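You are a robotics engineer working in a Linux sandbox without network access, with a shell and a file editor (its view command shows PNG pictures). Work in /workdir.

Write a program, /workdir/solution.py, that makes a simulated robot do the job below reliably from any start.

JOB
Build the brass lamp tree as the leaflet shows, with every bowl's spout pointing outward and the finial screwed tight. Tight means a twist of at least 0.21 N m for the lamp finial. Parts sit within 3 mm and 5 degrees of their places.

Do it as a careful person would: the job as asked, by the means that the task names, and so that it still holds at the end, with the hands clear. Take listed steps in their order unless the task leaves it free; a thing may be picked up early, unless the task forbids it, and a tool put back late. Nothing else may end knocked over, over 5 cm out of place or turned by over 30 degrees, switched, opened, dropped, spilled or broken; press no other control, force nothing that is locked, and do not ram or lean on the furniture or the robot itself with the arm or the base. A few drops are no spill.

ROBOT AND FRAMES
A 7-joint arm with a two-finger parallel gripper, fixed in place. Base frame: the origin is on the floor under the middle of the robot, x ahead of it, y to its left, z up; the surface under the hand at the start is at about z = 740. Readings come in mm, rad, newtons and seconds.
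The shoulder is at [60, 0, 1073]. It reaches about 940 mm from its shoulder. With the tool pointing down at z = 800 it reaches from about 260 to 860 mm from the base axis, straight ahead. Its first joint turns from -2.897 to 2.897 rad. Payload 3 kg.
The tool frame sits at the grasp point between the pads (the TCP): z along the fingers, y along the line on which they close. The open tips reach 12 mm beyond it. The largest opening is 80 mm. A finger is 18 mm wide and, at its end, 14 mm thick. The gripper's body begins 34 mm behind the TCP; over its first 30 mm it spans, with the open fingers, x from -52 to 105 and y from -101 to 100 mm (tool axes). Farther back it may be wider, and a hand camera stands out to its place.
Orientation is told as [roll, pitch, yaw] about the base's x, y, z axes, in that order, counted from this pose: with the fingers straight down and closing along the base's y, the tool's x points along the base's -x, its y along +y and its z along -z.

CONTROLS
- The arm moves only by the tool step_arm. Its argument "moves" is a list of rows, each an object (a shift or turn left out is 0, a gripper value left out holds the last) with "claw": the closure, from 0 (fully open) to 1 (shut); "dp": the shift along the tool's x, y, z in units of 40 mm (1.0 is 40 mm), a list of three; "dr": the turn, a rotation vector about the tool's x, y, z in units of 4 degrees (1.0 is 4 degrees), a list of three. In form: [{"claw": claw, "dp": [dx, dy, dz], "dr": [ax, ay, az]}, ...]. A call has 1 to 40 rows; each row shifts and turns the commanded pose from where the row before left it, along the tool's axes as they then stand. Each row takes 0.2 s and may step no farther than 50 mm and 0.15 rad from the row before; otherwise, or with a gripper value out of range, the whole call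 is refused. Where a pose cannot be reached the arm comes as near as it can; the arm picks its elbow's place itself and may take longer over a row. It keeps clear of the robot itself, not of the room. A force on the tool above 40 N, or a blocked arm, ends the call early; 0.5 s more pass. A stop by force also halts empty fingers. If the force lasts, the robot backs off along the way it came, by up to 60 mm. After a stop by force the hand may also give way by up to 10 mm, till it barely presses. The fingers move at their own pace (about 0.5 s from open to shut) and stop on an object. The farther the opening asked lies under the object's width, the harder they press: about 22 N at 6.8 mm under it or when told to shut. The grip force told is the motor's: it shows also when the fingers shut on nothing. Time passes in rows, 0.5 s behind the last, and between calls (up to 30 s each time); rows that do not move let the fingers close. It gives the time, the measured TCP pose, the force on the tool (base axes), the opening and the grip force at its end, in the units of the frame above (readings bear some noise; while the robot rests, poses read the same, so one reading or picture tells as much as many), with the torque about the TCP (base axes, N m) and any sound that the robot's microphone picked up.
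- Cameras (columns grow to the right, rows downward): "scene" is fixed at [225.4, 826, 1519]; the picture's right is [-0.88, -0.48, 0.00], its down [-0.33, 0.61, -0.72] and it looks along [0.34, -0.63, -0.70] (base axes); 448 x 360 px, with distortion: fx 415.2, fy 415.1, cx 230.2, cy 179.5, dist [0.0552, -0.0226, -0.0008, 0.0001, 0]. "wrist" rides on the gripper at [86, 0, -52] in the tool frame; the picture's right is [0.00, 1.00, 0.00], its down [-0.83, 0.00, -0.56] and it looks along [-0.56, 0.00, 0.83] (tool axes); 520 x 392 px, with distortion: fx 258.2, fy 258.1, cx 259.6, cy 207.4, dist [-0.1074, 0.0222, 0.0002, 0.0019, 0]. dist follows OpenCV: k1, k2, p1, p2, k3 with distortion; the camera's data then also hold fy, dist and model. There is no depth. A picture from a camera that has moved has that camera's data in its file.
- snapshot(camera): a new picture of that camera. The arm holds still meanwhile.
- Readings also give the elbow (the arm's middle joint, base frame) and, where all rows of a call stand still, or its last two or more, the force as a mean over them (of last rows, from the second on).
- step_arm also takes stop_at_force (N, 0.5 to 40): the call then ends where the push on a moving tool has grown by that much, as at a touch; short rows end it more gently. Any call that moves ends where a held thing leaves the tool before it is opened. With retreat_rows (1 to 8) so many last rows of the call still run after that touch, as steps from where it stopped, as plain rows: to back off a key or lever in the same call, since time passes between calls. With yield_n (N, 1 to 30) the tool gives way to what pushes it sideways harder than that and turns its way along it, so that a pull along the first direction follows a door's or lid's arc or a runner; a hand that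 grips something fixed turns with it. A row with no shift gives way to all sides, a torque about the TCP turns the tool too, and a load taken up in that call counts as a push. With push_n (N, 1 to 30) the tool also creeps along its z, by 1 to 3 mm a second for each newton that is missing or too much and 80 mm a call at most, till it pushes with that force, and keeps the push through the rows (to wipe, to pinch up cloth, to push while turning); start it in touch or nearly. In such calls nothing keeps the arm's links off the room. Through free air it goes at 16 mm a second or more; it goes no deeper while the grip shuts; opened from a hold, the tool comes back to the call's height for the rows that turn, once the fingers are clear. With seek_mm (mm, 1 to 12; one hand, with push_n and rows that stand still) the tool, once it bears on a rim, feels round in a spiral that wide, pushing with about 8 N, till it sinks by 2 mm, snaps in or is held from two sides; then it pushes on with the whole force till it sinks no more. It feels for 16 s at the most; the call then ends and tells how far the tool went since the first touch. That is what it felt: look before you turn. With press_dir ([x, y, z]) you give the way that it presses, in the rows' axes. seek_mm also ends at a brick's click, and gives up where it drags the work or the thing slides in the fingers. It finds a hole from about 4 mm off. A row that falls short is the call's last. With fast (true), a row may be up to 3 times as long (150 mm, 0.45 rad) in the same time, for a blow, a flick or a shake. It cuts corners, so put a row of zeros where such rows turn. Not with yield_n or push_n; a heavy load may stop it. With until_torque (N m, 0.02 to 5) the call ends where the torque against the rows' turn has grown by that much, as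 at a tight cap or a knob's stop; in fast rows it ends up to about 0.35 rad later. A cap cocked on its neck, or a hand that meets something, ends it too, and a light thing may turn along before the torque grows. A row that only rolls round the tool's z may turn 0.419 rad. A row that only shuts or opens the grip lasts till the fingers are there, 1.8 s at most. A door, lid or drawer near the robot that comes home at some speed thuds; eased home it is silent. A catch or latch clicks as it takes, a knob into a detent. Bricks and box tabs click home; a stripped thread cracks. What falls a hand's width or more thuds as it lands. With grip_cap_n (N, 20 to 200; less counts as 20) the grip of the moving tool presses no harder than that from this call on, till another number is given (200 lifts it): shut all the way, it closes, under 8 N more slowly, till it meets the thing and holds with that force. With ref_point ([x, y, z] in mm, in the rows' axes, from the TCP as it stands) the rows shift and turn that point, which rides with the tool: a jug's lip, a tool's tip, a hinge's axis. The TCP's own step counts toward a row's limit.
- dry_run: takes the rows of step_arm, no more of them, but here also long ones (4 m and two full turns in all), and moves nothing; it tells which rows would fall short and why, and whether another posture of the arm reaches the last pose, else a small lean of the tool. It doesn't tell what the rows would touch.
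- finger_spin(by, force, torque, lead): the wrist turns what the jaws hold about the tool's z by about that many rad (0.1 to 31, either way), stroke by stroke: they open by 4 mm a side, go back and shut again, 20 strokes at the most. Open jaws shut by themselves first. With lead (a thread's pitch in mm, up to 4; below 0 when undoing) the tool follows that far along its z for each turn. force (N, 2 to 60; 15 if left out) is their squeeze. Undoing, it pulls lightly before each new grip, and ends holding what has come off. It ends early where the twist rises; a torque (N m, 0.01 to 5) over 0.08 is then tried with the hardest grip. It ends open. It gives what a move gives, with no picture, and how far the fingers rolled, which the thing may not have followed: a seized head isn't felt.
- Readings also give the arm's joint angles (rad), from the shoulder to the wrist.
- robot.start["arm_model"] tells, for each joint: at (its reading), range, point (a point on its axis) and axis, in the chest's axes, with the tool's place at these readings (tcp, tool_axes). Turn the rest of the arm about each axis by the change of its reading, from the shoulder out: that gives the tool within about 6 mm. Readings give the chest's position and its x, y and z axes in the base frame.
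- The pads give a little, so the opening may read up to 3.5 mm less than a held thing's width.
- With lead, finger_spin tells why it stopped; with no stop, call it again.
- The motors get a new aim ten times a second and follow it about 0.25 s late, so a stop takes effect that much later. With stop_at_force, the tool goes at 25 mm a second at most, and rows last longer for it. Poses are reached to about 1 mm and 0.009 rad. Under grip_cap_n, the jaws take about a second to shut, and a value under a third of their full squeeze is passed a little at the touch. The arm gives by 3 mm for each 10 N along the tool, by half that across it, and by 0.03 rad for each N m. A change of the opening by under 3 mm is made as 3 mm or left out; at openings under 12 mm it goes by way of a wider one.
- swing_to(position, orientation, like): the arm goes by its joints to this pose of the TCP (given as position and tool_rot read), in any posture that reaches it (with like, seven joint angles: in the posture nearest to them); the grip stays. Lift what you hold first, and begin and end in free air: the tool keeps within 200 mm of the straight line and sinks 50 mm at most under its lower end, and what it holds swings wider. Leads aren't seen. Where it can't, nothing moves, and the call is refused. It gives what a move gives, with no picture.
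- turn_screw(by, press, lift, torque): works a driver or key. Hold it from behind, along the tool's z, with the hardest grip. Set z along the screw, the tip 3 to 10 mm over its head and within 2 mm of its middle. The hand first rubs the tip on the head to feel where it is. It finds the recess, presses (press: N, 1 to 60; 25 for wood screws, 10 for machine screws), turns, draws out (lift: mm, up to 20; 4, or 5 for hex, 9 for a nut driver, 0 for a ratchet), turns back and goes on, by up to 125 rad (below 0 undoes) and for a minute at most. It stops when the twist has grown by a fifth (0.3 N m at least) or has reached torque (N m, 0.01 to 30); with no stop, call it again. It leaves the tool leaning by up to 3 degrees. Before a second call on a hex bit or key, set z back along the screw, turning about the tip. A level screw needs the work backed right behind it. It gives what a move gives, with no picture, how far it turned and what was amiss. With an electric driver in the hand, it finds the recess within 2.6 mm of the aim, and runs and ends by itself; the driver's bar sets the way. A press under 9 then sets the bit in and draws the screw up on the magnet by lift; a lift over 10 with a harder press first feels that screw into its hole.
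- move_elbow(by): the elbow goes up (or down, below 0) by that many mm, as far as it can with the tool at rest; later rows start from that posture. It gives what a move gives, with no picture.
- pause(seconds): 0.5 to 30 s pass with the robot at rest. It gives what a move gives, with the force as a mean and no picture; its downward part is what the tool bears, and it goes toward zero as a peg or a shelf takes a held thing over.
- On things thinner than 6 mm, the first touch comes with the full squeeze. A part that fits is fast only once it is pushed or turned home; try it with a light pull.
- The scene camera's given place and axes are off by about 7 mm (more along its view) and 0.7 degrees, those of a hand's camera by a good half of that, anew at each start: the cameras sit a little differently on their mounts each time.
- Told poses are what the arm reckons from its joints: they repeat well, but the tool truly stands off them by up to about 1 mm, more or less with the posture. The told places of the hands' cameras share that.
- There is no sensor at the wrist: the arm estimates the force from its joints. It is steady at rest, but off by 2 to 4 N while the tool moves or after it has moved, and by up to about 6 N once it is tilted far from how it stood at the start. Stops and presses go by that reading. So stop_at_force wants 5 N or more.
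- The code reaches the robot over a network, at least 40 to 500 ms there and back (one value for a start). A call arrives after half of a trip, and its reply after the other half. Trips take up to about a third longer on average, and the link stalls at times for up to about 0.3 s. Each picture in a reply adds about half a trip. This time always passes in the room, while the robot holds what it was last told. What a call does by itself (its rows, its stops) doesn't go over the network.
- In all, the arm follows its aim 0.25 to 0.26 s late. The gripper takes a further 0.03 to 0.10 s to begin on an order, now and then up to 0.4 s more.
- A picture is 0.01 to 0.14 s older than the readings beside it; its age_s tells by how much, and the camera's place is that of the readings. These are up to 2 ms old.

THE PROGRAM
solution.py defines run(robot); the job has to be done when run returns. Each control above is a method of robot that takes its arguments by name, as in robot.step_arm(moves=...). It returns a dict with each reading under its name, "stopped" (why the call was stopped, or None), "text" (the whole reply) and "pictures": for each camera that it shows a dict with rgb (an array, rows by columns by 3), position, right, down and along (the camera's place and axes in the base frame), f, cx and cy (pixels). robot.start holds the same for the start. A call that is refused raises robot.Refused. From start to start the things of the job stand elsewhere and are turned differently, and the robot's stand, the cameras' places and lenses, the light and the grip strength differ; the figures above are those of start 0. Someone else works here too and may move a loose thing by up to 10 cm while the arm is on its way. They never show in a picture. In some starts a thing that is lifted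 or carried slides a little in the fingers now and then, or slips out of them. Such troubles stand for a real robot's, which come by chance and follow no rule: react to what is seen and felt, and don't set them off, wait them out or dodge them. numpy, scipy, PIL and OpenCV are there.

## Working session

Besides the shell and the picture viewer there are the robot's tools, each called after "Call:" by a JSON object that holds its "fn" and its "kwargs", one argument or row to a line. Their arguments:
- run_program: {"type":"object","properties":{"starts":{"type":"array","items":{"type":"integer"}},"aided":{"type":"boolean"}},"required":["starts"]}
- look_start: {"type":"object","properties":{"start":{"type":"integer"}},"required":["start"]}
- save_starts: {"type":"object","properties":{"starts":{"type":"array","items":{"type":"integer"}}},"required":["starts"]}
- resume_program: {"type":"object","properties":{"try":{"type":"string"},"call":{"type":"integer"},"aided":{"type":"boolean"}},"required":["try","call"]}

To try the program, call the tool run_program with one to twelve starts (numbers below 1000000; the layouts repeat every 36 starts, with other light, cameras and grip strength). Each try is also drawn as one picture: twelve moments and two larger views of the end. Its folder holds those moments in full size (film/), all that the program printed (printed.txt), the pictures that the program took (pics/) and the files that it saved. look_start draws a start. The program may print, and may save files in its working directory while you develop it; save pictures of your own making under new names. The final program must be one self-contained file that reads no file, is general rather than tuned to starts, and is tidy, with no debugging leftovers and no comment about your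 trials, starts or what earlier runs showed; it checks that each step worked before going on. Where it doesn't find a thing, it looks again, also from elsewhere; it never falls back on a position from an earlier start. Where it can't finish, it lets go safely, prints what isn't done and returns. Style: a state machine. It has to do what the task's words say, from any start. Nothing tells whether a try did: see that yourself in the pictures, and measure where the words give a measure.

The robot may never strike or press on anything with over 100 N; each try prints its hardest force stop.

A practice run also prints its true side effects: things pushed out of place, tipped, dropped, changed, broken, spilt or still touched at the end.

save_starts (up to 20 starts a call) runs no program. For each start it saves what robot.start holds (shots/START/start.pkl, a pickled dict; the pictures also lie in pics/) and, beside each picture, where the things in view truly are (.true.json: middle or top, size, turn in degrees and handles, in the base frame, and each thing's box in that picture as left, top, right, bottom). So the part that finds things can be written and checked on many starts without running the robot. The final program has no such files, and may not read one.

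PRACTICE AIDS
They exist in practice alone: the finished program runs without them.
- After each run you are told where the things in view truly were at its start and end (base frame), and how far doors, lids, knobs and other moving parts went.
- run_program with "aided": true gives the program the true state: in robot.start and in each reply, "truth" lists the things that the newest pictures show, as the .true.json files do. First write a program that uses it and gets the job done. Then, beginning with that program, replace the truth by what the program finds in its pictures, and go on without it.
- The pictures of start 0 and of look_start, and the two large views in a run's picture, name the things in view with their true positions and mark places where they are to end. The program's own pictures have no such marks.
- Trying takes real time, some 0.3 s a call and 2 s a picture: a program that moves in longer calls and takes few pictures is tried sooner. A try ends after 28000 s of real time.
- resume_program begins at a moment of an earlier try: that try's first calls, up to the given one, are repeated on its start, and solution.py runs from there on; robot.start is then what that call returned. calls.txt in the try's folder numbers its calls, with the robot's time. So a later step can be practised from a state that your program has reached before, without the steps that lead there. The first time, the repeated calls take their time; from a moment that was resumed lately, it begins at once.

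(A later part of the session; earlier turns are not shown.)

```bash
cd /workdir; cat src/70_travel.py src/75_planner.py
```

```text
# --------------------------------------------------------------------------
# Getting the hand from place to place.
# --------------------------------------------------------------------------
APPROACH = 45.0     # the hand comes and goes straight over this distance
FINGER_ROOM = 5.0   # the least by which the fingers open beyond a part's width


class Trouble(Exception):
    """A step did not go as planned."""


class Unreachable(Trouble):
    """There is no way to a pose; the arm has not moved."""


class Pilot:
    SWING_ROOM = 18.0   # swings keep this much more distance
    CRUISE = 125.0      # and this height over the table

    def __init__(self, arm, scene):
        self.arm, self.scene, self.joints = arm, scene, arm.joints
        self.held = None    # the part in the fingers, and its pose in the tool frame
        self.grip = np.eye(4)

    def postures(self, tools, obstacles, shift=None):
        """Joint angles for tool poses (at the end of a straight shift, if given) and what they cost."""
        angles, reached = self.joints.inverse(tools)
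        cost = self.joints.strain(angles) + link_crowding(obstacles, self.joints, angles)
        if shift is not None:
            first = angles
            angles, also = self.joints.inverse(sweep(tools, shift, 1e4)[:, -1], first, 14)
            reached &= also & (np.abs(angles - first).max(1) < 0.35 + np.linalg.norm(shift, axis=-1) / 200)
            cost = np.maximum(cost, self.joints.strain(angles) + link_crowding(obstacles, self.joints, angles))
        return angles, np.where(reached, cost, np.inf)

    def path_is_clear(self, tools, angles=None, extra=0.0):
        obstacles = self.scene.obstacles(without=[self.held])
        cost = crowding(obstacles, tools[None], hand_boxes(self.arm.width), extra)[0]
        if self.held and np.isfinite(cost):
            cost += crowding(obstacles, (tools @ self.grip)[None], self.held.kind.boxes, extra)[0]
        if angles is not None:
            cost += link_crowding(obstacles, self.joints, angles, extra / 2).max()
        return np.isfinite(cost)

    def joint_path(self, start, end):
        angles = np.linspace(start, end, int(np.abs(end - start).max() / 0.035) + 3)
        return self.joints.forward(angles)[0], angles

    def swing_is_clear(self, start, end):
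        return self.path_is_clear(*self.joint_path(start, end), self.SWING_ROOM)

    def raised(self, tool, angles, height):
        """The pose over a tool pose at a height, drawn in where the arm can't reach it, and its posture."""
        rise = height - tool[2, 3]
        if rise < 10:
            return tool, angles
        inward = unit((self.joints.shoulder - tool[:3, 3]) * [1, 1, 0])
        for pull in (0, 0.4, 0.8, -0.4):
            path = sweep([tool], rise * (EZ + pull * inward))[0]
            over, reached = self.joints.inverse(path[-1:], [angles], 20)
            if reached[0] and np.abs(over[0] - angles).max() < 0.35 + rise / 200 and self.path_is_clear(path[1:], None, -1):
                return path[-1], over[0]
        return None

    def travel(self, goal, angles):
        """Up, across by the joints, and down again, no higher than the things in the way demand."""
        lowest = max(min(self.arm.tool[2, 3], goal[2, 3]), self.scene.table + self.CRUISE)
        for by_middle, height in itertools.product((False, True), np.arange(lowest, lowest + 401, 50)):
            start = self.raised(self.arm.aim, self.arm.angles, height)
            end = start and self.raised(goal, angles, height)
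            if not end:
                continue
            stops = [start[1], end[1]]
            if by_middle:
                stops.insert(1, np.array([(start[1][0] + end[1][0]) / 2, -0.15, 0, 2.0, 0, 1.2, (start[1][6] + end[1][6]) / 2]))
            if all(self.swing_is_clear(a, b) for a, b in zip(stops, stops[1:])):
                if start[0] is not self.arm.aim:
                    self.go(start[0], step=35, rest=0)
                for stop in stops[1:-1]:
                    self.swing(self.joints.forward(stop[None])[0][0], stop)
                self.swing(*end)
                if end[0] is not goal:
                    self.go(goal, step=20)
                return
        raise Unreachable('there is no free way for the arm')

    def swing(self, goal, angles, depth=0):
        """Swings by the joints, in shorter stretches where the tool would stray far from the straight line."""
        tools, stops = self.joint_path(self.arm.angles, angles)
        spots = tools[:, :3, 3]
        stray = np.linalg.norm(spots - np.linspace(spots[0], spots[-1], len(spots)), axis=1).max()
        if stray < 150 and spots[:, 2].min() > min(spots[0, 2], spots[-1, 2]) - 35:
            try:
                if not self.arm.swing(goal, angles):
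                    raise Trouble('the arm was stopped on its way')
                return
            except self.arm.robot.Refused:
                pass
        if depth >= 3:
            raise Trouble('the arm refuses the way')
        half = len(stops) // 2
        self.swing(tools[half], stops[half], depth + 1)
        self.swing(goal, angles, depth + 1)

    def go(self, goal, **options):
        if not self.arm.line(goal, **options):
            raise Trouble('the arm was stopped on its way')

    def goes_straight(self, goal):
        """Whether the straight way to a pose is free and within reach."""
        tools = np.array([between(self.arm.aim, goal, share) for share in np.linspace(0, 1, 12)])
        return self.joints.inverse(tools[-1:], [self.arm.angles], 20)[1][0] and self.path_is_clear(tools[1:], None, 2)

    def reach(self, goal, angles):
        """Goes straight if the goal is near, the way free and the posture alike, else travels."""
        distance, angle = gap(self.arm.aim, goal)
        if distance < 160 and angle < 50 * DEG and np.abs(angles - self.arm.angles).max() < 1.0 and self.goes_straight(goal):
            self.go(goal, step=25)
        else:
            self.travel(goal, angles)

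    def reach_pose(self, goal):
        angles, cost = self.postures([goal], self.scene.obstacles([self.held]))
        if np.isinf(cost[0]):
            raise Unreachable('a pose is out of reach')
        self.reach(goal, angles[0])

    def dropped(self):
        return self.arm.width < 2

    def rise(self):
        """Lifts the hand straight up over the lamp's height, or as far as nothing known is in the way."""
        fixed, boxes = self.scene.lamp() + self.scene.furniture, hand_boxes(self.arm.width)
        path = sweep([self.arm.aim], EZ * max(self.scene.table + ROD_TOP + 80 - self.arm.aim[2, 3], 0), 10)[0]
        free = np.isfinite(crowding(fixed, path[:, None], boxes, -2)) & self.joints.inverse(path)[1]
        self.arm.line(path[np.argmin(np.r_[True, True, free[2:], False]) - 1], step=15)

    def set_down(self, taken):
        """Lowers the held part until it touches: on a free spot if it can, with the hand leaning as it did at 'taken'."""
        shoulder, boxes = self.joints.shoulder, hand_boxes(self.arm.width + 12)

        def lowest(spot, axes):
            corners = np.vstack([cuboid(*box) for box in boxes]) @ axes.T
            return pose([*spot[:2], self.scene.table + 2.5 - corners[:, 2].min()], axes)

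        for spot, swerve in itertools.product(self.scene.free_spots(self.held, shoulder), (0, 60, -60, 120, -120, 180)):
            about = heading(spot - shoulder) - heading(taken[:3, 3] - shoulder) + swerve * DEG
            path = sweep([lowest(spot, turn(EZ * about) @ taken[:3, :3])], 70 * EZ)
            if np.isfinite(crowding(self.scene.obstacles([self.held]), path, boxes)[0]):
                with contextlib.suppress(Unreachable):
                    self.reach_pose(path[0, -1])
                    break
        self.arm.line(lowest(self.arm.aim[:3, 3], self.arm.aim[:3, :3]), step=3, stop_at_force=7)

    def opening(self, path, width, without):
        """The widest opening, round a part of some width, that leaves the hand room along a path."""
        obstacles = self.scene.obstacles([without])
        rooms = np.array([16, 12, 8, FINGER_ROOM])
        costs = [crowding(obstacles, path[None], hand_boxes(width + room))[0] - room / 25 for room in rooms]
        return min(width + (rooms[np.argmin(costs)] if np.isfinite(min(costs)) else FINGER_ROOM), WIDEST)

    def view_of(self, target, distances, slopes, unlike=(), without=(), sides=np.arange(0, 360, 20) * DEG, slope_cost=0.25):
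        """Takes a picture of a point from a free, near place, from another side than the views 'unlike'.
        Distances and slopes (degrees down) are in the order of liking."""
        choices = list(itertools.product(enumerate(distances), enumerate(slopes), sides))
        tools = np.array([looking(target, distance, side, slope * DEG) for (_, distance), (_, slope), side in choices])
        cost = np.array([0.5 * a + slope_cost * b for (a, _), (b, _), _ in choices])
        eyes = (tools @ CAMERA_IN_TOOL)[:, :3, 3]
        for view in unlike:
            apart = np.arccos(np.clip(unit(eyes - target) @ unit(view.camera[:3, 3] - target), -1, 1))
            cost += 6 * np.maximum(1 - apart / (40 * DEG), 0)
        for obstacle in self.scene.lamp([part for part in self.scene.built if part not in without]):
            if self.scene.foot not in without or obstacle is not self.scene.foot.made:
                cost += 2.5 * hidden_share(obstacle.points[::3], eyes, target)
        obstacles = self.scene.obstacles()
        cost += 0.3 * crowding(obstacles, tools[:, None], hand_boxes(self.arm.width), self.SWING_ROOM + 2)
        best = np.argsort(cost)[:120]
        angles, strain = self.postures(tools[best], obstacles)
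        cost = cost[best] + strain + 0.25 * np.abs(angles - self.arm.angles).max(1)
        for choice in np.argsort(cost)[:4]:
            if np.isfinite(cost[choice]):
                try:
                    self.reach(tools[best[choice]], angles[choice])
                    return self.arm.look()
                except Unreachable:
                    continue
        raise Trouble('there is no place to look from')

    def views_of(self, count, target, distances, slopes, without):
        """Pictures of a point from several sides."""
        views = []
        for _ in range(count):
            views.append(self.view_of(target, distances, slopes, views, without))
        return views


def looking(target, distance, side, slope):
    """The tool pose whose camera looks at a point from the heading 'side', down by 'slope'."""
    tool = hand((0, 0, 0), side, slope - 55.8 * DEG)
    camera = tool @ CAMERA_IN_TOOL
    return shifted(tool, target - camera[:3, 2] * distance - camera[:3, 3])


def hidden_share(points, eyes, target):
    """Roughly how much of a small thing at the target these points hide from each eye."""
    lines = unit(eyes - target)
    along = lines @ (points - target).T
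    aside = np.sqrt(np.maximum(((points - target) ** 2).sum(1) - along ** 2, 0))
    return np.minimum(((along > 20) & (aside < 26)).sum(1) / 20, 1)


# --------------------------------------------------------------------------
# Choosing a grasp that works both where a part lies and where it is to go.
# --------------------------------------------------------------------------
MOST_LEAN = 72 * DEG


class Move(typing.NamedTuple):
    cost: float
    part: Part
    hold: Grasp
    places: list


def way_out(tools):
    """The direction nearest to straight up that runs along the pads."""
    across = tools[..., :3, 1]
    return unit(EZ - across * across[..., 2:])


def suited(holds, places):
    """The holds with which the hand comes from above at one of the places."""
    upward = np.array([place.frame[2, :3] for place in places])
    return [hold for hold in holds if (upward @ hold.tool[:3, 2]).min() < -np.cos(MOST_LEAN)]


class Planner:
    DETOUR = 4.0    # the cost of setting a part down to take it anew

    def __init__(self, pilot):
        self.pilot, self.scene = pilot, pilot.scene

    def access(self, part, frames, holds, built, rise=APPROACH, wanted=True):
        """What it costs to bring the hand to a part and away again: a table by its frames and the holds."""
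        frames = np.asarray(frames)
        tools = frames[:, None] @ np.array([hold.tool for hold in holds])
        widths = np.broadcast_to([hold.width for hold in holds], tools.shape[:2])
        usable = wanted & (-tools[..., 2, 2] > np.cos(MOST_LEAN)) & (np.abs(tools[..., 2, 1]) < np.sin(25 * DEG))
        cost = np.where(usable, 1 + tools[..., 2, 2] + 6 * tools[..., 2, 1] ** 2, np.inf)
        obstacles, lamp = self.scene.obstacles([part], built), self.scene.lamp([other for other in built if other is not part])
        for width in np.unique(widths[usable]):
            boxes, rows = hand_boxes(width + FINGER_ROOM), np.nonzero(usable & (widths == width))
            paths = sweep(tools[rows], way_out(tools[rows]) * rise)
            extra = crowding(obstacles, paths, boxes)
            alive = np.isfinite(extra)
            if alive.any():
                extra[alive] += 0.3 * crowding([part.kind.alone], np.linalg.inv(frames)[rows[0][alive], None] @ paths[alive, :4], boxes)
                extra[alive] += 0.3 * crowding(lamp, sweep(paths[alive, -1], 200 * EZ, 30), boxes)
            cost[rows] += extra
        rows = np.nonzero(np.isfinite(cost))
        if len(rows[0]):
            cost[rows] += self.pilot.postures(tools[rows], obstacles, way_out(tools[rows]) * rise)[1]
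        return cost

    def placing(self, part, places, holds, built):
        """The same for places. Where the rod is in the hand's way, a part is let go early and slides down the rest.
        Gives the costs, and how far it slides."""
        entry, own = places[0].entry, np.array([[place.cost] for place in places])
        cost = np.full((len(places), len(holds)), np.inf)
        slides = np.zeros(cost.shape)
        for slide in [0, *np.arange(6, entry - 35, 6)]:
            frames = [shifted(place.frame, slide * EZ) for place in places]
            higher = self.access(part, frames, holds, built, max(APPROACH, entry - slide + 10), np.isinf(cost)) + own + slide / 8
            slides[higher < cost] = slide
            cost = np.minimum(cost, higher)
            if cost.min() < 1 + slide / 8:
                break
        return cost, slides

    def targets(self, kind, built):
        """A kind's seats. A bowl may also go into its ring askew, to be turned there."""
        seats = self.scene.seats(kind, built)
        askew = [seat._replace(frame=seat.frame @ spin(angle * DEG), cost=2.5) for seat in seats for angle in (-45, 45)]
        return seats + askew if isinstance(kind, Bowl) else seats

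    def takeable(self, part, holds, built, places=None, most=40):
        """The best holds on a part, with their costs. Those that can't suit the places are left out."""
        holds = suited(holds, places) if places else holds
        cost = self.access(part, [part.frame], holds, built)[0] + [hold.cost for hold in holds] if holds else np.zeros(0)
        best = [k for k in np.argsort(cost) if np.isfinite(cost[k])]
        best = best[:most // 2] + best[most // 2::len(best) // most * 2 + 1]
        return [holds[k] for k in best], cost[best]

    def any_holds(self, part):
        """The best holds with which a part can be lifted at all, with their costs."""
        holds, cost = self.takeable(part, part.kind.holds, self.scene.built, most=12)
        if holds and cost[0] < 3 or isinstance(part.kind, Cross):
            return holds, cost
        return self.takeable(part, holds + part.kind.pinches(part.frame), self.scene.built, most=12)

    def direct(self, part, places, built, holds=None):
        """The best move of a part to one of the places, or None."""
        holds, taking = self.takeable(part, holds or part.kind.holds, built, places)
        if holds:
            cost = taking + self.placing(part, places, holds, built)[0].min(0)
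            if np.isfinite(cost.min()):
                return Move(cost.min(), part, holds[cost.argmin()], places)
        return None

    def table_places(self, part, spot, frame):
        """Ways to set a part down on a spot: upright, or much as it lies at 'frame'."""
        kind = part.kind
        lying, roll = min(kind.tilts, key=lambda rest: abs(rest - tilt(frame))), -heading(-frame[2, :2])
        return [Place(kind.resting(spot, side, rest, roll if rest else 0)) for rest in {0, lying} for side in np.arange(0, 360, 20) * DEG]

    def aside(self, part, later):
        """The best move to a free spot from where the part can be mounted once the parts 'later' are on the lamp."""
        if part.upturned:
            return self.flip(part)
        holds, taking = self.any_holds(part)
        targets, moves = self.targets(part.kind, later), []
        for spot in self.scene.free_spots(part, self.pilot.joints.shoulder) if holds else []:
            places = self.table_places(part, spot, part.frame)
            there = taking + self.placing(part, places, holds, self.scene.built)[0]
            onward = self.onward(part, places, np.isfinite(there.min(1)), targets, later)
            cost = self.DETOUR + there + onward[:, None]
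            if np.isfinite(cost.min()):
                moves.append(Move(cost.min(), part, holds[cost.min(0).argmin()],
                                  [place._replace(cost=extra) for place, extra in zip(places, onward)]))
            if moves and (len(moves) == 3 or moves[-1].cost < self.DETOUR + 5):
                break
        return min(moves, key=lambda move: move.cost, default=None)

    def onward(self, part, places, wanted, targets, later):
        """For each place on the table, what it will cost to mount the part from there."""
        cost = np.full(len(places), np.inf)
        for lying in {round(tilt(place.frame), 2) for place, ok in zip(places, wanted) if ok}:
            rows = [k for k, place in enumerate(places) if wanted[k] and round(tilt(place.frame), 2) == lying]
            up = places[rows[0]].frame[2, :3]
            holds = [hold for hold in suited(suited(part.kind.holds, targets), [places[rows[0]]]) if abs(up @ hold.tool[:3, 1]) < 0.1]
            holds = sorted(holds, key=lambda hold: hold.cost + up @ hold.tool[:3, 2])[:60]
            taking = self.access(part, [places[k].frame for k in rows], holds, later) + [hold.cost for hold in holds]
            best = [k for k in np.argsort(taking.min(0))[:24] if np.isfinite(taking[:, k].min())]
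            if best:
                cost[rows] = (taking[:, best] + self.placing(part, targets, [holds[k] for k in best], later)[0].min(0)).min(1)
        return cost

    def flip(self, part):
        """A move that stands an upturned bowl on its edge, from where it rolls onto its side."""
        for spot in self.scene.free_spots(part, self.pilot.joints.shoulder):
            places = [Place(part.kind.resting(spot + 2 * EZ, side * DEG, lying * DEG, roll * DEG),
                            cost=(lying - 85) / 10 + ((roll - 180) / 70) ** 2)
                      for side in range(0, 360, 30) for lying in (85, 92, 99) for roll in range(75, 286, 15)]
            move = self.direct(part, places, self.scene.built, part.kind.peg_holds)
            if move:
                return move._replace(cost=move.cost + 2 * self.DETOUR)
        return None

    def adjusting(self, part):
        """A move that brings a part of the lamp to its seat without lifting it off, or None."""
        seat = self.scene.seat_of(part)
        holds, taking = self.takeable(part, part.kind.holds, self.scene.built)
        if holds:
            frames = [between(part.frame, seat.frame, share) for share in (0.33, 0.67, 1)]
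            cost = taking + self.access(part, frames, holds, self.scene.built).max(0)
            if np.isfinite(cost.min()):
                return Move(cost.min(), part, holds[cost.argmin()], [seat])
        return None

    def making_room(self, part):
        """A move that takes a neighbour out of the way of a part, or None."""
        near = [other for other in self.scene.loose if other is not part and np.linalg.norm(other.middle - part.middle) < 200]
        for other in sorted(near, key=lambda other: np.linalg.norm(other.middle - part.middle))[:3]:
            self.scene.loose.remove(other)
            helps = self.flip(part) if part.upturned else self.any_holds(part)[0]
            self.scene.loose.append(other)
            move = helps and self.aside(other, self.scene.lamp_before(other.kind))
            if move:
                return move
        return None

    def next_move(self, part):
        """The best move that brings a part onto the lamp or nearer to that, or None."""
        move = None if part.upturned else self.direct(part, self.targets(part.kind, self.scene.built), self.scene.built)
        if move and move.cost < self.DETOUR + 4:
            return move
        moves = filter(None, [move, self.aside(part, self.scene.built)])
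        return min(moves, key=lambda move: move.cost, default=None) or self.making_room(part)

    def clearing(self, part):
        """A move that takes a part away from where the growing lamp would hem it in, or None if there is no need."""
        if np.linalg.norm((part.middle - self.scene.foot.middle)[:2]) > 260:
            return None
        later = self.scene.lamp_before(part.kind)
        stay = None if part.upturned else self.direct(part, self.targets(part.kind, later), later)
        if stay and stay.cost < self.DETOUR + 3:
            return None
        move = self.aside(part, later)
        if stay:
            return move if move and move.cost < stay.cost + 1 else None
        return move or self.making_room(part)
```

```bash
cd /workdir; cat src/80_builder.py
```

```text
# --------------------------------------------------------------------------
# The job, as a state machine. Each state is a method that returns the next state.
# --------------------------------------------------------------------------
SURVEY = [(450, 0, 80), (450, -45, 80), (760, -39, 70), (760, -13, 70), (760, 13, 70), (760, 39, 70), (450, 45, 80)]
SPOUT_ERROR = 2.5 * DEG     # a bowl that is turned by more than this is put right
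RING_ERROR = 1.3            # and so is a cross whose play has let its rings stray by more than this
TIGHT, TUG = 0.3, 0.45      # N m: the twist that has to be felt at the finial, and a last tug for good measure


class GiveUp(Exception):
    """A step has failed too often."""


class Builder:
    def __init__(self, robot):
        self.arm, self.scene = Arm(robot), Scene()
        self.pilot = Pilot(self.arm, self.scene)
        self.planner = Planner(self.pilot)
        camera = robot.start['pictures']['scene']
        watched = camera['position'] + camera['along'] * (self.scene.table - camera['position'][2]) / camera['along'][2]
        self.ahead = heading(watched - self.arm.joints.shoulder)
        self.tries = collections.Counter()
        self.finger_views = []
        self.views, self.searched = [], []      # the newest pictures of the table, and the spots in them looked at closely
        self.roomy = set()                      # parts that the lamp will not hem in
        self.inspected = self.twist_felt = self.tight = False
        self.move = self.place = None           # the move under way, and where it ends
        self.taken = np.eye(4)                  # the tool's pose as it took the part
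        self.slide = 0.0                        # how high over its place the part is let go

    def run(self):
        state = self.calibrate
        try:
            while state:
                try:
                    state = state()
                except (Trouble, self.arm.robot.Refused) as trouble:
                    self.count('getting on after "%s"' % trouble, 8)
                    state = self.recover
        except GiveUp as reason:
            self.give_up(reason)

    def count(self, step, most):
        """Counts the tries at a step while the lamp stays as it is."""
        key = step, len(self.scene.built)
        self.tries[key] += 1
        if self.tries[key] > most:
            raise GiveUp(step)
        return self.tries[key]

    def tried(self, step):
        return self.tries[step, len(self.scene.built)]

    def over_table(self, reach, bearing):
        return self.arm.joints.shoulder * [1, 1, 0] + level(self.ahead + bearing) * reach + EZ * self.scene.table

    # ---- finding things

    def calibrate(self):
        """Finds how the camera sits on the hand, from pictures of the fingers."""
        arm, views = self.arm, []
        self.scene.furnish()
        self.pilot.go(shifted(arm.aim, EZ * max(self.scene.table + 305 - arm.aim[2, 3], 0)), step=30, rest=0)
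        self.pilot.reach_pose(hand(self.over_table(330, 0) + 270 * EZ, self.ahead + np.pi, 20 * DEG))
        for width in (15, 45, WIDEST):
            arm.grip(width)
            views.insert(0, arm.look())
        calibrate(arm.lens, views, reaches=(20, 16, 12, 8, 6, 4, 3, 2, 1.5))
        self.finger_views = views
        return self.survey

    def survey(self):
        """Looks over the whole table, each time from other places."""
        scene, again = self.scene, self.count('finding all parts', 10) - 1
        self.views, self.searched, self.inspected = [], [], False
        self.arm.grip(WIDEST)
        for reach, bearing, slope in SURVEY:
            bearing = (bearing + (0, 12, -12)[again % 3]) * DEG
            target = self.over_table(reach - 50 * (again % 2), bearing)
            with contextlib.suppress(Unreachable):
                self.pilot.reach_pose(looking(target, 410, self.ahead + bearing + np.pi, slope * DEG))
                self.views.append(self.arm.look())
        find_furniture(scene, self.views)
        if scene.built:
            self.views += self.pilot.views_of(4, scene.foot.frame[:3, 3], (300, 340), (40, 48, 56), scene.built + [scene.foot])
        scene.loose = [part for part in scene.loose if is_there(scene, self.views, part)]
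        return self.examine if scene.built else self.sight_foot

    def sight_foot(self):
        """Finds the foot exactly, first from above and then from lower down, and the turn of its square rod."""
        scene, views, corner_views = self.scene, [], []

        def view_of_rod(distances, slopes, unlike, **options):
            view = self.pilot.view_of(apply(scene.foot.frame, 140 * EZ), distances, slopes, unlike, [scene.foot], **options)
            if fit(FOOT_SHAPE, scene.foot.frame, [view], (3, 3, 2, 0.3, 0.3, 0.05))[1] < SEEN:
                raise Trouble('the foot is not where it was')
            return view

        view_of_rod((240, 270), (62, 70), ())
        for _ in range(3):
            views.append(view_of_rod((170, 200), (42, 35, 50), views))
        foot = fit(FOOT_SHAPE, scene.foot.frame, views, (3, 3, 2, 0.05, 0.05, 0.05))[0]
        foot, support = best_fit(rod_shape(SHOULDER), [foot @ spin(angle * DEG) for angle in range(0, 90, 6)], views,
                                 (0.5, 0.5, 0.1, 0.02, 0.02, 5), (3, 2, 1.5))
        if support < SEEN:
            raise Trouble('the rod is not where the foot is')
        foot = calibrate(self.arm.lens, self.finger_views, views, pose(foot[:3, 3]) @ spin(heading(foot[:3, 0])))
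        scene.stand_foot(foot)
        corners = heading(foot[:3, 0]) + np.arange(45, 360, 90) * DEG
        for _ in range(4):
            corner_views.append(view_of_rod((135, 155, 180), (33, 40, 47), corner_views, sides=corners))
        scene.foot.frame = foot @ spin(np.median([rod_turn(view, foot) for view in corner_views]))
        return self.examine

    def examine(self):
        """Takes a close look at the nearest thing that is not yet known."""
        scene = self.scene
        wanted = [kind for kind in KINDS if len(scene.all_of(kind)) < kind.count]
        found = sightings(scene, self.views, wanted, self.searched)
        scene.unknown = [Obstacle.solid(pose([*spot[:2], scene.ground(spot, 20)]), (-25, -25, 0), (25, 25, 50), 2, 10)
                         for spot, _ in found]
        if not found:
            return self.survey if wanted and self.tried('finding all parts') < 3 else self.choose
        spot, kinds = min(found, key=lambda sighting: np.linalg.norm(sighting[0] - self.arm.tool[:3, 3]))
        distances = (210, 260) if isinstance(kinds[0], Cross) else (150, 190, 240)
        self.searched.append(spot)
        self.arm.grip(WIDEST)
        views = [self.pilot.view_of(spot, distances, (75, 85, 62, 50))]
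        for slopes in (45, 55, 38, 70), (38, 45, 55, 70):
            views.append(self.pilot.view_of(spot, distances, slopes, views))
            part, sure = identify(scene, views, spot, kinds)
            if sure:
                break
        if part:
            scene.loose.append(part)
        return self.examine

    def lose(self, part, view):
        """A part is not where it was thought to be: the search begins with this view."""
        self.count('keeping track of the ' + part.kind.name, 10)
        self.inspected &= part not in self.scene.built
        self.scene.forget(part)
        self.views, self.searched = [view], []
        return self.examine

    # ---- bringing a part to its place

    def choose(self):
        """Decides what to do next. Before the lamp grows, it clears away the parts that the lamp would hem in."""
        scene, kind = self.scene, self.scene.next_kind()
        if scene.built and not self.inspected:
            return self.inspect
        if kind is None:
            return self.finish if self.tight else self.check_finial
        if not scene.built:
            for part in sorted(scene.loose, key=lambda part: np.linalg.norm(part.middle - scene.foot.middle)):
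                if part.kind is not WIDE and part not in self.roomy and self.tried('moving parts aside') < 12:
                    self.move = self.planner.clearing(part)
                    if self.move:
                        self.count('moving parts aside', 12)
                        return self.pick
                    self.roomy.add(part)
        parts = sorted((part for part in scene.loose if part.kind is kind), key=lambda part: -tilt(part.frame))
        if not parts:
            return self.survey
        self.count('mounting the ' + kind.name, 14)
        self.move = next(filter(None, map(self.planner.next_move, parts)), None)
        if not self.move:
            scene.loose = [part for part in scene.loose if part not in parts]
            raise Trouble('there is no way to take the ' + kind.name)
        return self.pick

    def pick(self):
        """Looks at the part once more from just above, and closes the fingers on it."""
        arm, pilot, scene, part, hold = self.arm, self.pilot, self.scene, self.move.part, self.move.hold
        tool = part.frame @ hold.tool
        out = way_out(tool)
        arm.grip(pilot.opening(sweep([tool], out * APPROACH)[0], hold.width, part))
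        pilot.reach_pose(shifted(tool, out * APPROACH))
        view = arm.look()
        seen = settle(scene, part.kind, part.frame, [view], (2, 2, 0.3, 1, 1, 1), 0, [part])
        shift = seen.middle - part.middle
        if seen.support < SEEN or np.linalg.norm(shift) > 4 or part.kind.turned_by(seen.frame, part.frame) > 10 * DEG:
            return self.lose(part, view)
        part.frame = shifted(part.frame, shift * [1, 1, 0]) if isinstance(part.kind, Bowl) else seen.frame
        strangers = [spot for spot, _ in sightings(scene, [view], [BRASS, COPPER], self.searched)]
        if any(np.linalg.norm(spot - part.middle) < 130 for spot in strangers) and self.tried('finding all parts') < 4:
            return self.survey
        tool = shifted(tool, shift * [1, 1, 0])
        pilot.go(shifted(tool, out * 28), step=15, rest=0)
        arm.home_in(shifted(tool, out * 28))
        if arm.line(shifted(arm.aim, -out * 28), step=5, stop_at_force=12) or gap(arm.tool, tool)[0] < 3:
            arm.grip(0)
        if arm.claw < 1 or not max(hold.width - 14, 3) < arm.width < hold.width + 5:
            arm.grip(view.width)
            pilot.go(shifted(tool, out * APPROACH))
            return self.lose(part, arm.look())
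        pilot.held, pilot.grip, self.taken = part, inverse(arm.tool) @ part.frame, arm.tool
        if part in scene.built:
            return self.adjust
        scene.forget(part)
        pilot.go(shifted(arm.aim, out * (APPROACH + 10)), step=12)
        self.feel(arm.look(), 0.7)
        return self.carry

    def feel(self, view, sag):
        """Finds how the part sits between the fingers, and tells whether it has slid in them."""
        pilot, kind = self.pilot, self.pilot.held.kind
        if pilot.dropped():
            raise Trouble('the %s has slipped out' % kind.name)
        frame, support = find_in_fingers(kind, pilot.grip, view, sag)
        if support < SEEN:
            raise Trouble('the %s has turned in the fingers' % kind.name)
        distance, angle = gap(view.tool @ pilot.grip @ pose(kind.shape.middle), frame @ pose(kind.shape.middle))
        pilot.grip = inverse(view.tool) @ frame
        return distance > 2.5 or angle > 5 * DEG

    def carry(self):
        """Takes the part to the best of its places for the way it sits in the fingers."""
        pilot, part = self.pilot, self.pilot.held
        hold = Grasp(inverse(pilot.grip), self.arm.width + 1, 0)
        spots = self.scene.free_spots(part, pilot.joints.shoulder)
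        for places in [self.move.places] + [self.planner.table_places(part, spot, part.frame) for spot in spots]:
            cost, slides = self.planner.placing(part, places, [hold], self.scene.built)
            if np.isfinite(cost.min()):
                self.place, self.slide = places[cost.argmin()], slides.flat[cost.argmin()]
                pilot.reach_pose(self.tool_at(self.place.entry + (25 if self.place.base else APPROACH)))
                return self.aim
        raise Trouble('there is no place for the ' + part.kind.name)

    def tool_at(self, height):
        """The tool's pose with the held part so high over its place."""
        return shifted(self.place.frame, height * EZ) @ inverse(self.pilot.grip)

    def aim(self):
        """Looks at the part, and at what is to take it."""
        scene, kind = self.scene, self.pilot.held.kind
        self.count('aiming the ' + kind.name, 20)
        if self.place.base:
            self.place = min(self.move.places, key=lambda place: sum(gap(place.frame, self.place.frame)))
            self.pilot.go(self.lookout(), step=12)
        view, place = self.arm.look(), self.place
        if self.feel(view, 2):
            return self.carry
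        if place.base:
            find = find_rod if place.base is scene.foot else find_cross
            base, support = find(scene, place.base, [view], [(kind.shape, view.tool @ self.pilot.grip)])
            if support < 0.22:
                raise Trouble('the %s is not where it was' % place.base.kind.name)
            self.place = place._replace(frame=base @ inverse(place.base.frame) @ place.frame)
            if isinstance(kind, Bowl) and support > 0.45:
                scene.turn_cross(place.base, base)
                self.move = self.move._replace(places=self.planner.targets(kind, scene.built))
        return self.lower

    def lookout(self):
        """A pose near the way in from which the camera sees it past the held part; the rod, from the side."""
        pilot, place, on_rod = self.pilot, self.place, self.place.base is self.scene.foot
        mouth = apply(place.base.frame, ROD_TOP * EZ) if on_rod else apply(place.frame, PEG * EZ)
        points = mouth + np.vstack([circle(4, 0, 6), circle(4, -12 * on_rod, 6)])
        over, view = self.tool_at(place.entry + 25), self.finger_views[0].at_width(self.arm.width)
        free = view.free([(pilot.held.kind.shape, view.tool @ pilot.grip)])
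        shifts = [level(side * DEG) * reach for reach in (15, 30, 45, 60, 75) for side in range(0, 360, 30)]
        for tool in [over] + [shifted(over, shift) for shift in shifts]:
            aslant = not on_rod or unit(apply(tool, CAMERA_IN_TOOL[:3, 3]) - mouth)[2] < np.cos(20 * DEG)
            shown = view.read(free, view.project(apply(view.tool @ inverse(tool), points))[0]).all()
            if aslant and shown and pilot.goes_straight(tool):
                return tool
        return over

    def lower(self):
        """Lowers the part by feel. One that catches seeks its way in; failing that, it is lifted and aimed again."""
        arm, place, kind = self.arm, self.place, self.pilot.held.kind
        down = max(3, place.entry - 27)     # from here on, nothing is left to catch on
        if not arm.home_in(self.tool_at(place.entry + 5)):
            raise Trouble('the arm was stopped on its way')
        self.sink()
        if place.base and self.short_by() > max(down, place.entry - 5):
            arm.seek(4)
            self.sink()
        for twist in (4, -8) if isinstance(kind, Cross) and place.base else ():
            if down < self.short_by() < place.entry - 5:
                self.pilot.go(turned(shifted(arm.aim, 6 * EZ), twist * DEG * EZ, place.frame[:3, 3]), step=6)
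                self.sink()
        if self.pilot.dropped():
            raise Trouble('the %s has slipped out' % kind.name)
        if place.base and self.short_by() > down:
            self.pilot.go(shifted(arm.aim, EZ * (place.entry + 20 - self.short_by())), step=10)
            if self.count('putting in the ' + kind.name, 9) % 3 == 0:
                raise Trouble('the %s does not go in' % kind.name)
            return self.aim
        if place.base and isinstance(kind, Bowl):
            self.straighten(place.base)
        return self.release

    def sink(self):
        """Goes down until the part is in its place, or until a touch keeps it from getting any farther."""
        before = np.inf
        while self.short_by() < before - 3:
            before = self.short_by()
            if self.arm.line(shifted(self.arm.aim, EZ * (self.slide - before)), step=2.5 if before < 25 else 4, stop_at_force=9):
                break

    def short_by(self):
        return (self.arm.tool @ self.pilot.grip - self.place.frame)[2, 3]

    def straighten(self, cross):
        """With a held bowl in one of its rings, draws a cross to the middle of its play on the rod."""
        vector, pivot = -self.scene.turn_of(cross) * EZ, cross.frame[:3, 3]
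        if abs(vector[2]) * cross.kind.span > 0.6 and not self.tight:
            self.arm.home_in(turned(self.arm.tool, vector, pivot))
            self.place = self.place._replace(frame=turned(self.place.frame, vector, pivot))
            self.scene.turn_cross(cross, turned(cross.frame, vector, pivot))

    def adjust(self):
        """Puts right a part that is held where it sits on the lamp: down in its seat, with its spout outward."""
        arm, pilot, scene, part = self.arm, self.pilot, self.scene, self.pilot.held
        self.feel(arm.look(), 0.7)
        part.frame = arm.tool @ pilot.grip
        self.place = scene.seat_of(part)
        if scene.is_seated(part):
            pilot.go(turned(arm.aim, -scene.turn_of(part) * EZ, part.frame[:3, 3]), step=8, about=pilot.grip[:3, 3])
        else:
            arm.line(self.tool_at(0), step=3, about=pilot.grip[:3, 3], stop_at_force=14)
        scene.forget(part)
        if isinstance(part.kind, Bowl):
            self.straighten(self.place.base)
        return self.release

    def release(self):
        arm, pilot, part = self.arm, self.pilot, self.pilot.held
        out = way_out(arm.aim) * APPROACH
        arm.grip(pilot.opening(sweep([arm.aim], out)[0], arm.width + 2, part))
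        pilot.held, part.frame = None, self.place.frame
        (self.scene.built if self.place.base else self.scene.loose).append(part)
        if self.place.base:
            part.frame = self.scene.in_seat(part)
        pilot.go(shifted(arm.aim, out), step=10)
        return self.check_lamp if self.place.base else self.check_table

    def check_table(self):
        """Looks whether the part has come to rest on the table as it should."""
        part, view = self.move.part, self.arm.look()
        self.roomy.discard(part)
        seen = settle(self.scene, part.kind, part.frame, [view], (2, 2, 0.3, 2, 2, 4), without=[part])
        at_rest = np.abs(part.kind.tilts - tilt(seen.frame)).min() < 0.1
        if seen.support < 0.5 or np.linalg.norm(seen.middle - part.middle) > 4 or not at_rest:
            return self.lose(part, view)
        part.frame = seen.frame
        return self.choose

    def check_lamp(self):
        """Looks whether the part sits in its seat. When the last bowl of a cross does, the whole lamp is due for a look."""
        part = self.move.part
        if isinstance(part.kind, Bowl) and self.scene.next_kind() is not part.kind:
            self.inspected = False
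        return self.look_over(part, [self.arm.look()]) or self.choose

    def look_over(self, part, views):
        """The state that puts right what is amiss with a part of the lamp, or None. A doubt is settled by closer views."""
        scene, is_bowl = self.scene, isinstance(part.kind, Bowl)
        lenience = 1 + self.tried('putting a part right') / 6
        for closer in False, True:
            if closer:
                distances, slopes = ((150, 190), (68, 60, 78, 50)) if is_bowl else ((190, 230), (40, 50, 32, 60))
                views = self.pilot.views_of(2, part.middle, distances, slopes, [part])
            shown = find_on_lamp(scene, part, views)
            if shown and scene.is_seated(part) and not (is_bowl and abs(scene.turn_of(part)) > SPOUT_ERROR * lenience):
                return None
        return self.put_right([part]) if shown else self.lose(part, views[0])

    def put_right(self, parts):
        """Chooses the easiest of some parts to be taken hold of and adjusted."""
        self.count('putting a part right', 10)
        self.move = min(filter(None, map(self.planner.adjusting, parts)), key=lambda move: move.cost, default=None)
        if not self.move:
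            raise Trouble('there is no way to put the %s right' % parts[0].kind.name)
        return self.pick

    # ---- finishing

    def inspect(self):
        """Looks over all the rings and bowls of the lamp, and at how its crosses stand."""
        scene = self.scene
        self.count('inspecting the lamp', 14)
        self.arm.grip(WIDEST)
        top = apply(scene.foot.frame, EZ * (max(part.frame[2, 3] for part in scene.built) - scene.table - 20))
        views = self.pilot.views_of(2, top, (230, 260), (78, 70, 85), scene.built + [scene.foot])
        for cross, kind in [(cross, kind) for cross in scene.built for kind in (BRASS, COPPER) if cross.kind is kind.cross]:
            frame, support = find_cross(scene, cross, views)
            if support > SEEN:
                scene.turn_cross(cross, frame)
                scene.shift_lamp(frame[:3, 3])
            if len(scene.all_of(kind)) < kind.count:
                unlisted = [Part(kind, seat.frame) for seat in scene.seats(kind, scene.built)]
                scene.built += [part for part in unlisted
                                if is_there(scene, views, part) and find_on_lamp(scene, part, views) and part.support > 0.45]
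            bowls = [part for part in scene.built if part.kind is kind]
            for bowl in bowls:
                state = self.look_over(bowl, views)
                if state:
                    return state
            stray = abs(scene.turn_of(cross)) * cross.kind.span
            if len(bowls) == kind.count and not self.tight and stray > RING_ERROR * (1 + self.tried('putting a part right') / 6):
                return self.put_right(bowls)
        self.inspected = True
        return self.choose

    def check_finial(self):
        """Looks from two sides how far down the finial is. It is tight once it is home and its twist has been felt."""
        scene, finial = self.scene, self.scene.all_of(FINIAL)[0]
        views = self.pilot.views_of(2, finial.middle, (150, 190), (35, 45, 55), [finial])
        if not find_on_lamp(scene, finial, views):
            return self.lose(finial, views[0])
        if not self.twist_felt or finial.frame[2, 3] > scene.table + FINIAL_HOME + 2:
            return self.screw
        self.tight, self.inspected = True, False
        return self.choose

    def screw(self):
        """Takes the finial from above and spins it down until its twist rises."""
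        arm, pilot, scene, finial = self.arm, self.pilot, self.scene, self.scene.all_of(FINIAL)[0]
        self.count('screwing down the finial', 5)
        home = apply(scene.foot.frame, EZ * (FINIAL_HOME + FINIAL.waist))
        tools = np.array([hand(home, side * DEG) for side in range(0, 360, 10)])
        angles, cost = pilot.postures(tools, scene.obstacles([finial]), 60 * EZ)
        best = np.argmin(cost + np.abs(angles[:, 6] - arm.joints.middle_roll))
        arm.grip(44)
        pilot.reach(shifted(tools[best], 60 * EZ), angles[best])
        view = arm.look()
        frame, support = fit(FINIAL.shape, finial.frame, [view], (2, 2, 0.2, 0.1, 0.1, 0.1), others=scene.drawn([finial]))
        tool = pose(apply(frame if support > SEEN else finial.frame, FINIAL.waist * EZ), tools[best][:3, :3])
        arm.home_in(shifted(tool, 30 * EZ))
        pilot.go(shifted(arm.aim, -30 * EZ), step=5, stop_at_force=12)
        for _ in range(6):
            self.twist_felt = arm.spin(18, TIGHT)
            if self.twist_felt:
                arm.spin(1.5, TUG)
            if self.twist_felt or arm.tool[2, 3] < home[2] - 2:
                break
        arm.grip(44)
        pilot.go(shifted(arm.aim, 60 * EZ), step=10)
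        return self.check_finial

    def finish(self):
        self.pilot.reach_pose(hand(self.over_table(350, 0) + 320 * EZ, self.ahead + np.pi))
        print('The lamp tree is built and its finial is tight.')

    # ---- troubles

    def recover(self):
        """Sets down what is held, gets the hand into free air, and takes stock."""
        self.let_go()
        return self.survey if self.finger_views else self.calibrate

    def let_go(self):
        """Leaves a held part on the lamp if it sits there, else on a free spot of the table, and lifts the hand."""
        arm, pilot, scene = self.arm, self.pilot, self.scene
        if pilot.held and not pilot.dropped():
            if pilot.held not in scene.built:
                pilot.rise()
                pilot.set_down(self.taken)
            arm.grip(arm.width + 12)
        pilot.held = None
        pilot.rise()

    def give_up(self, reason):
        with contextlib.suppress(Trouble, self.arm.robot.Refused):
            self.let_go()
        missing = [(kind.count - sum(part.kind is kind for part in self.scene.built), kind.name) for kind in KINDS]
        print('Not finished: gave up %s.' % reason)
        print('Not mounted:', ', '.join('%d x %s' % item for item in missing if item[0]) or 'nothing')
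        if not self.tight:
            print('The finial is not screwed tight.')


def run(robot):
    Builder(robot).run()
```

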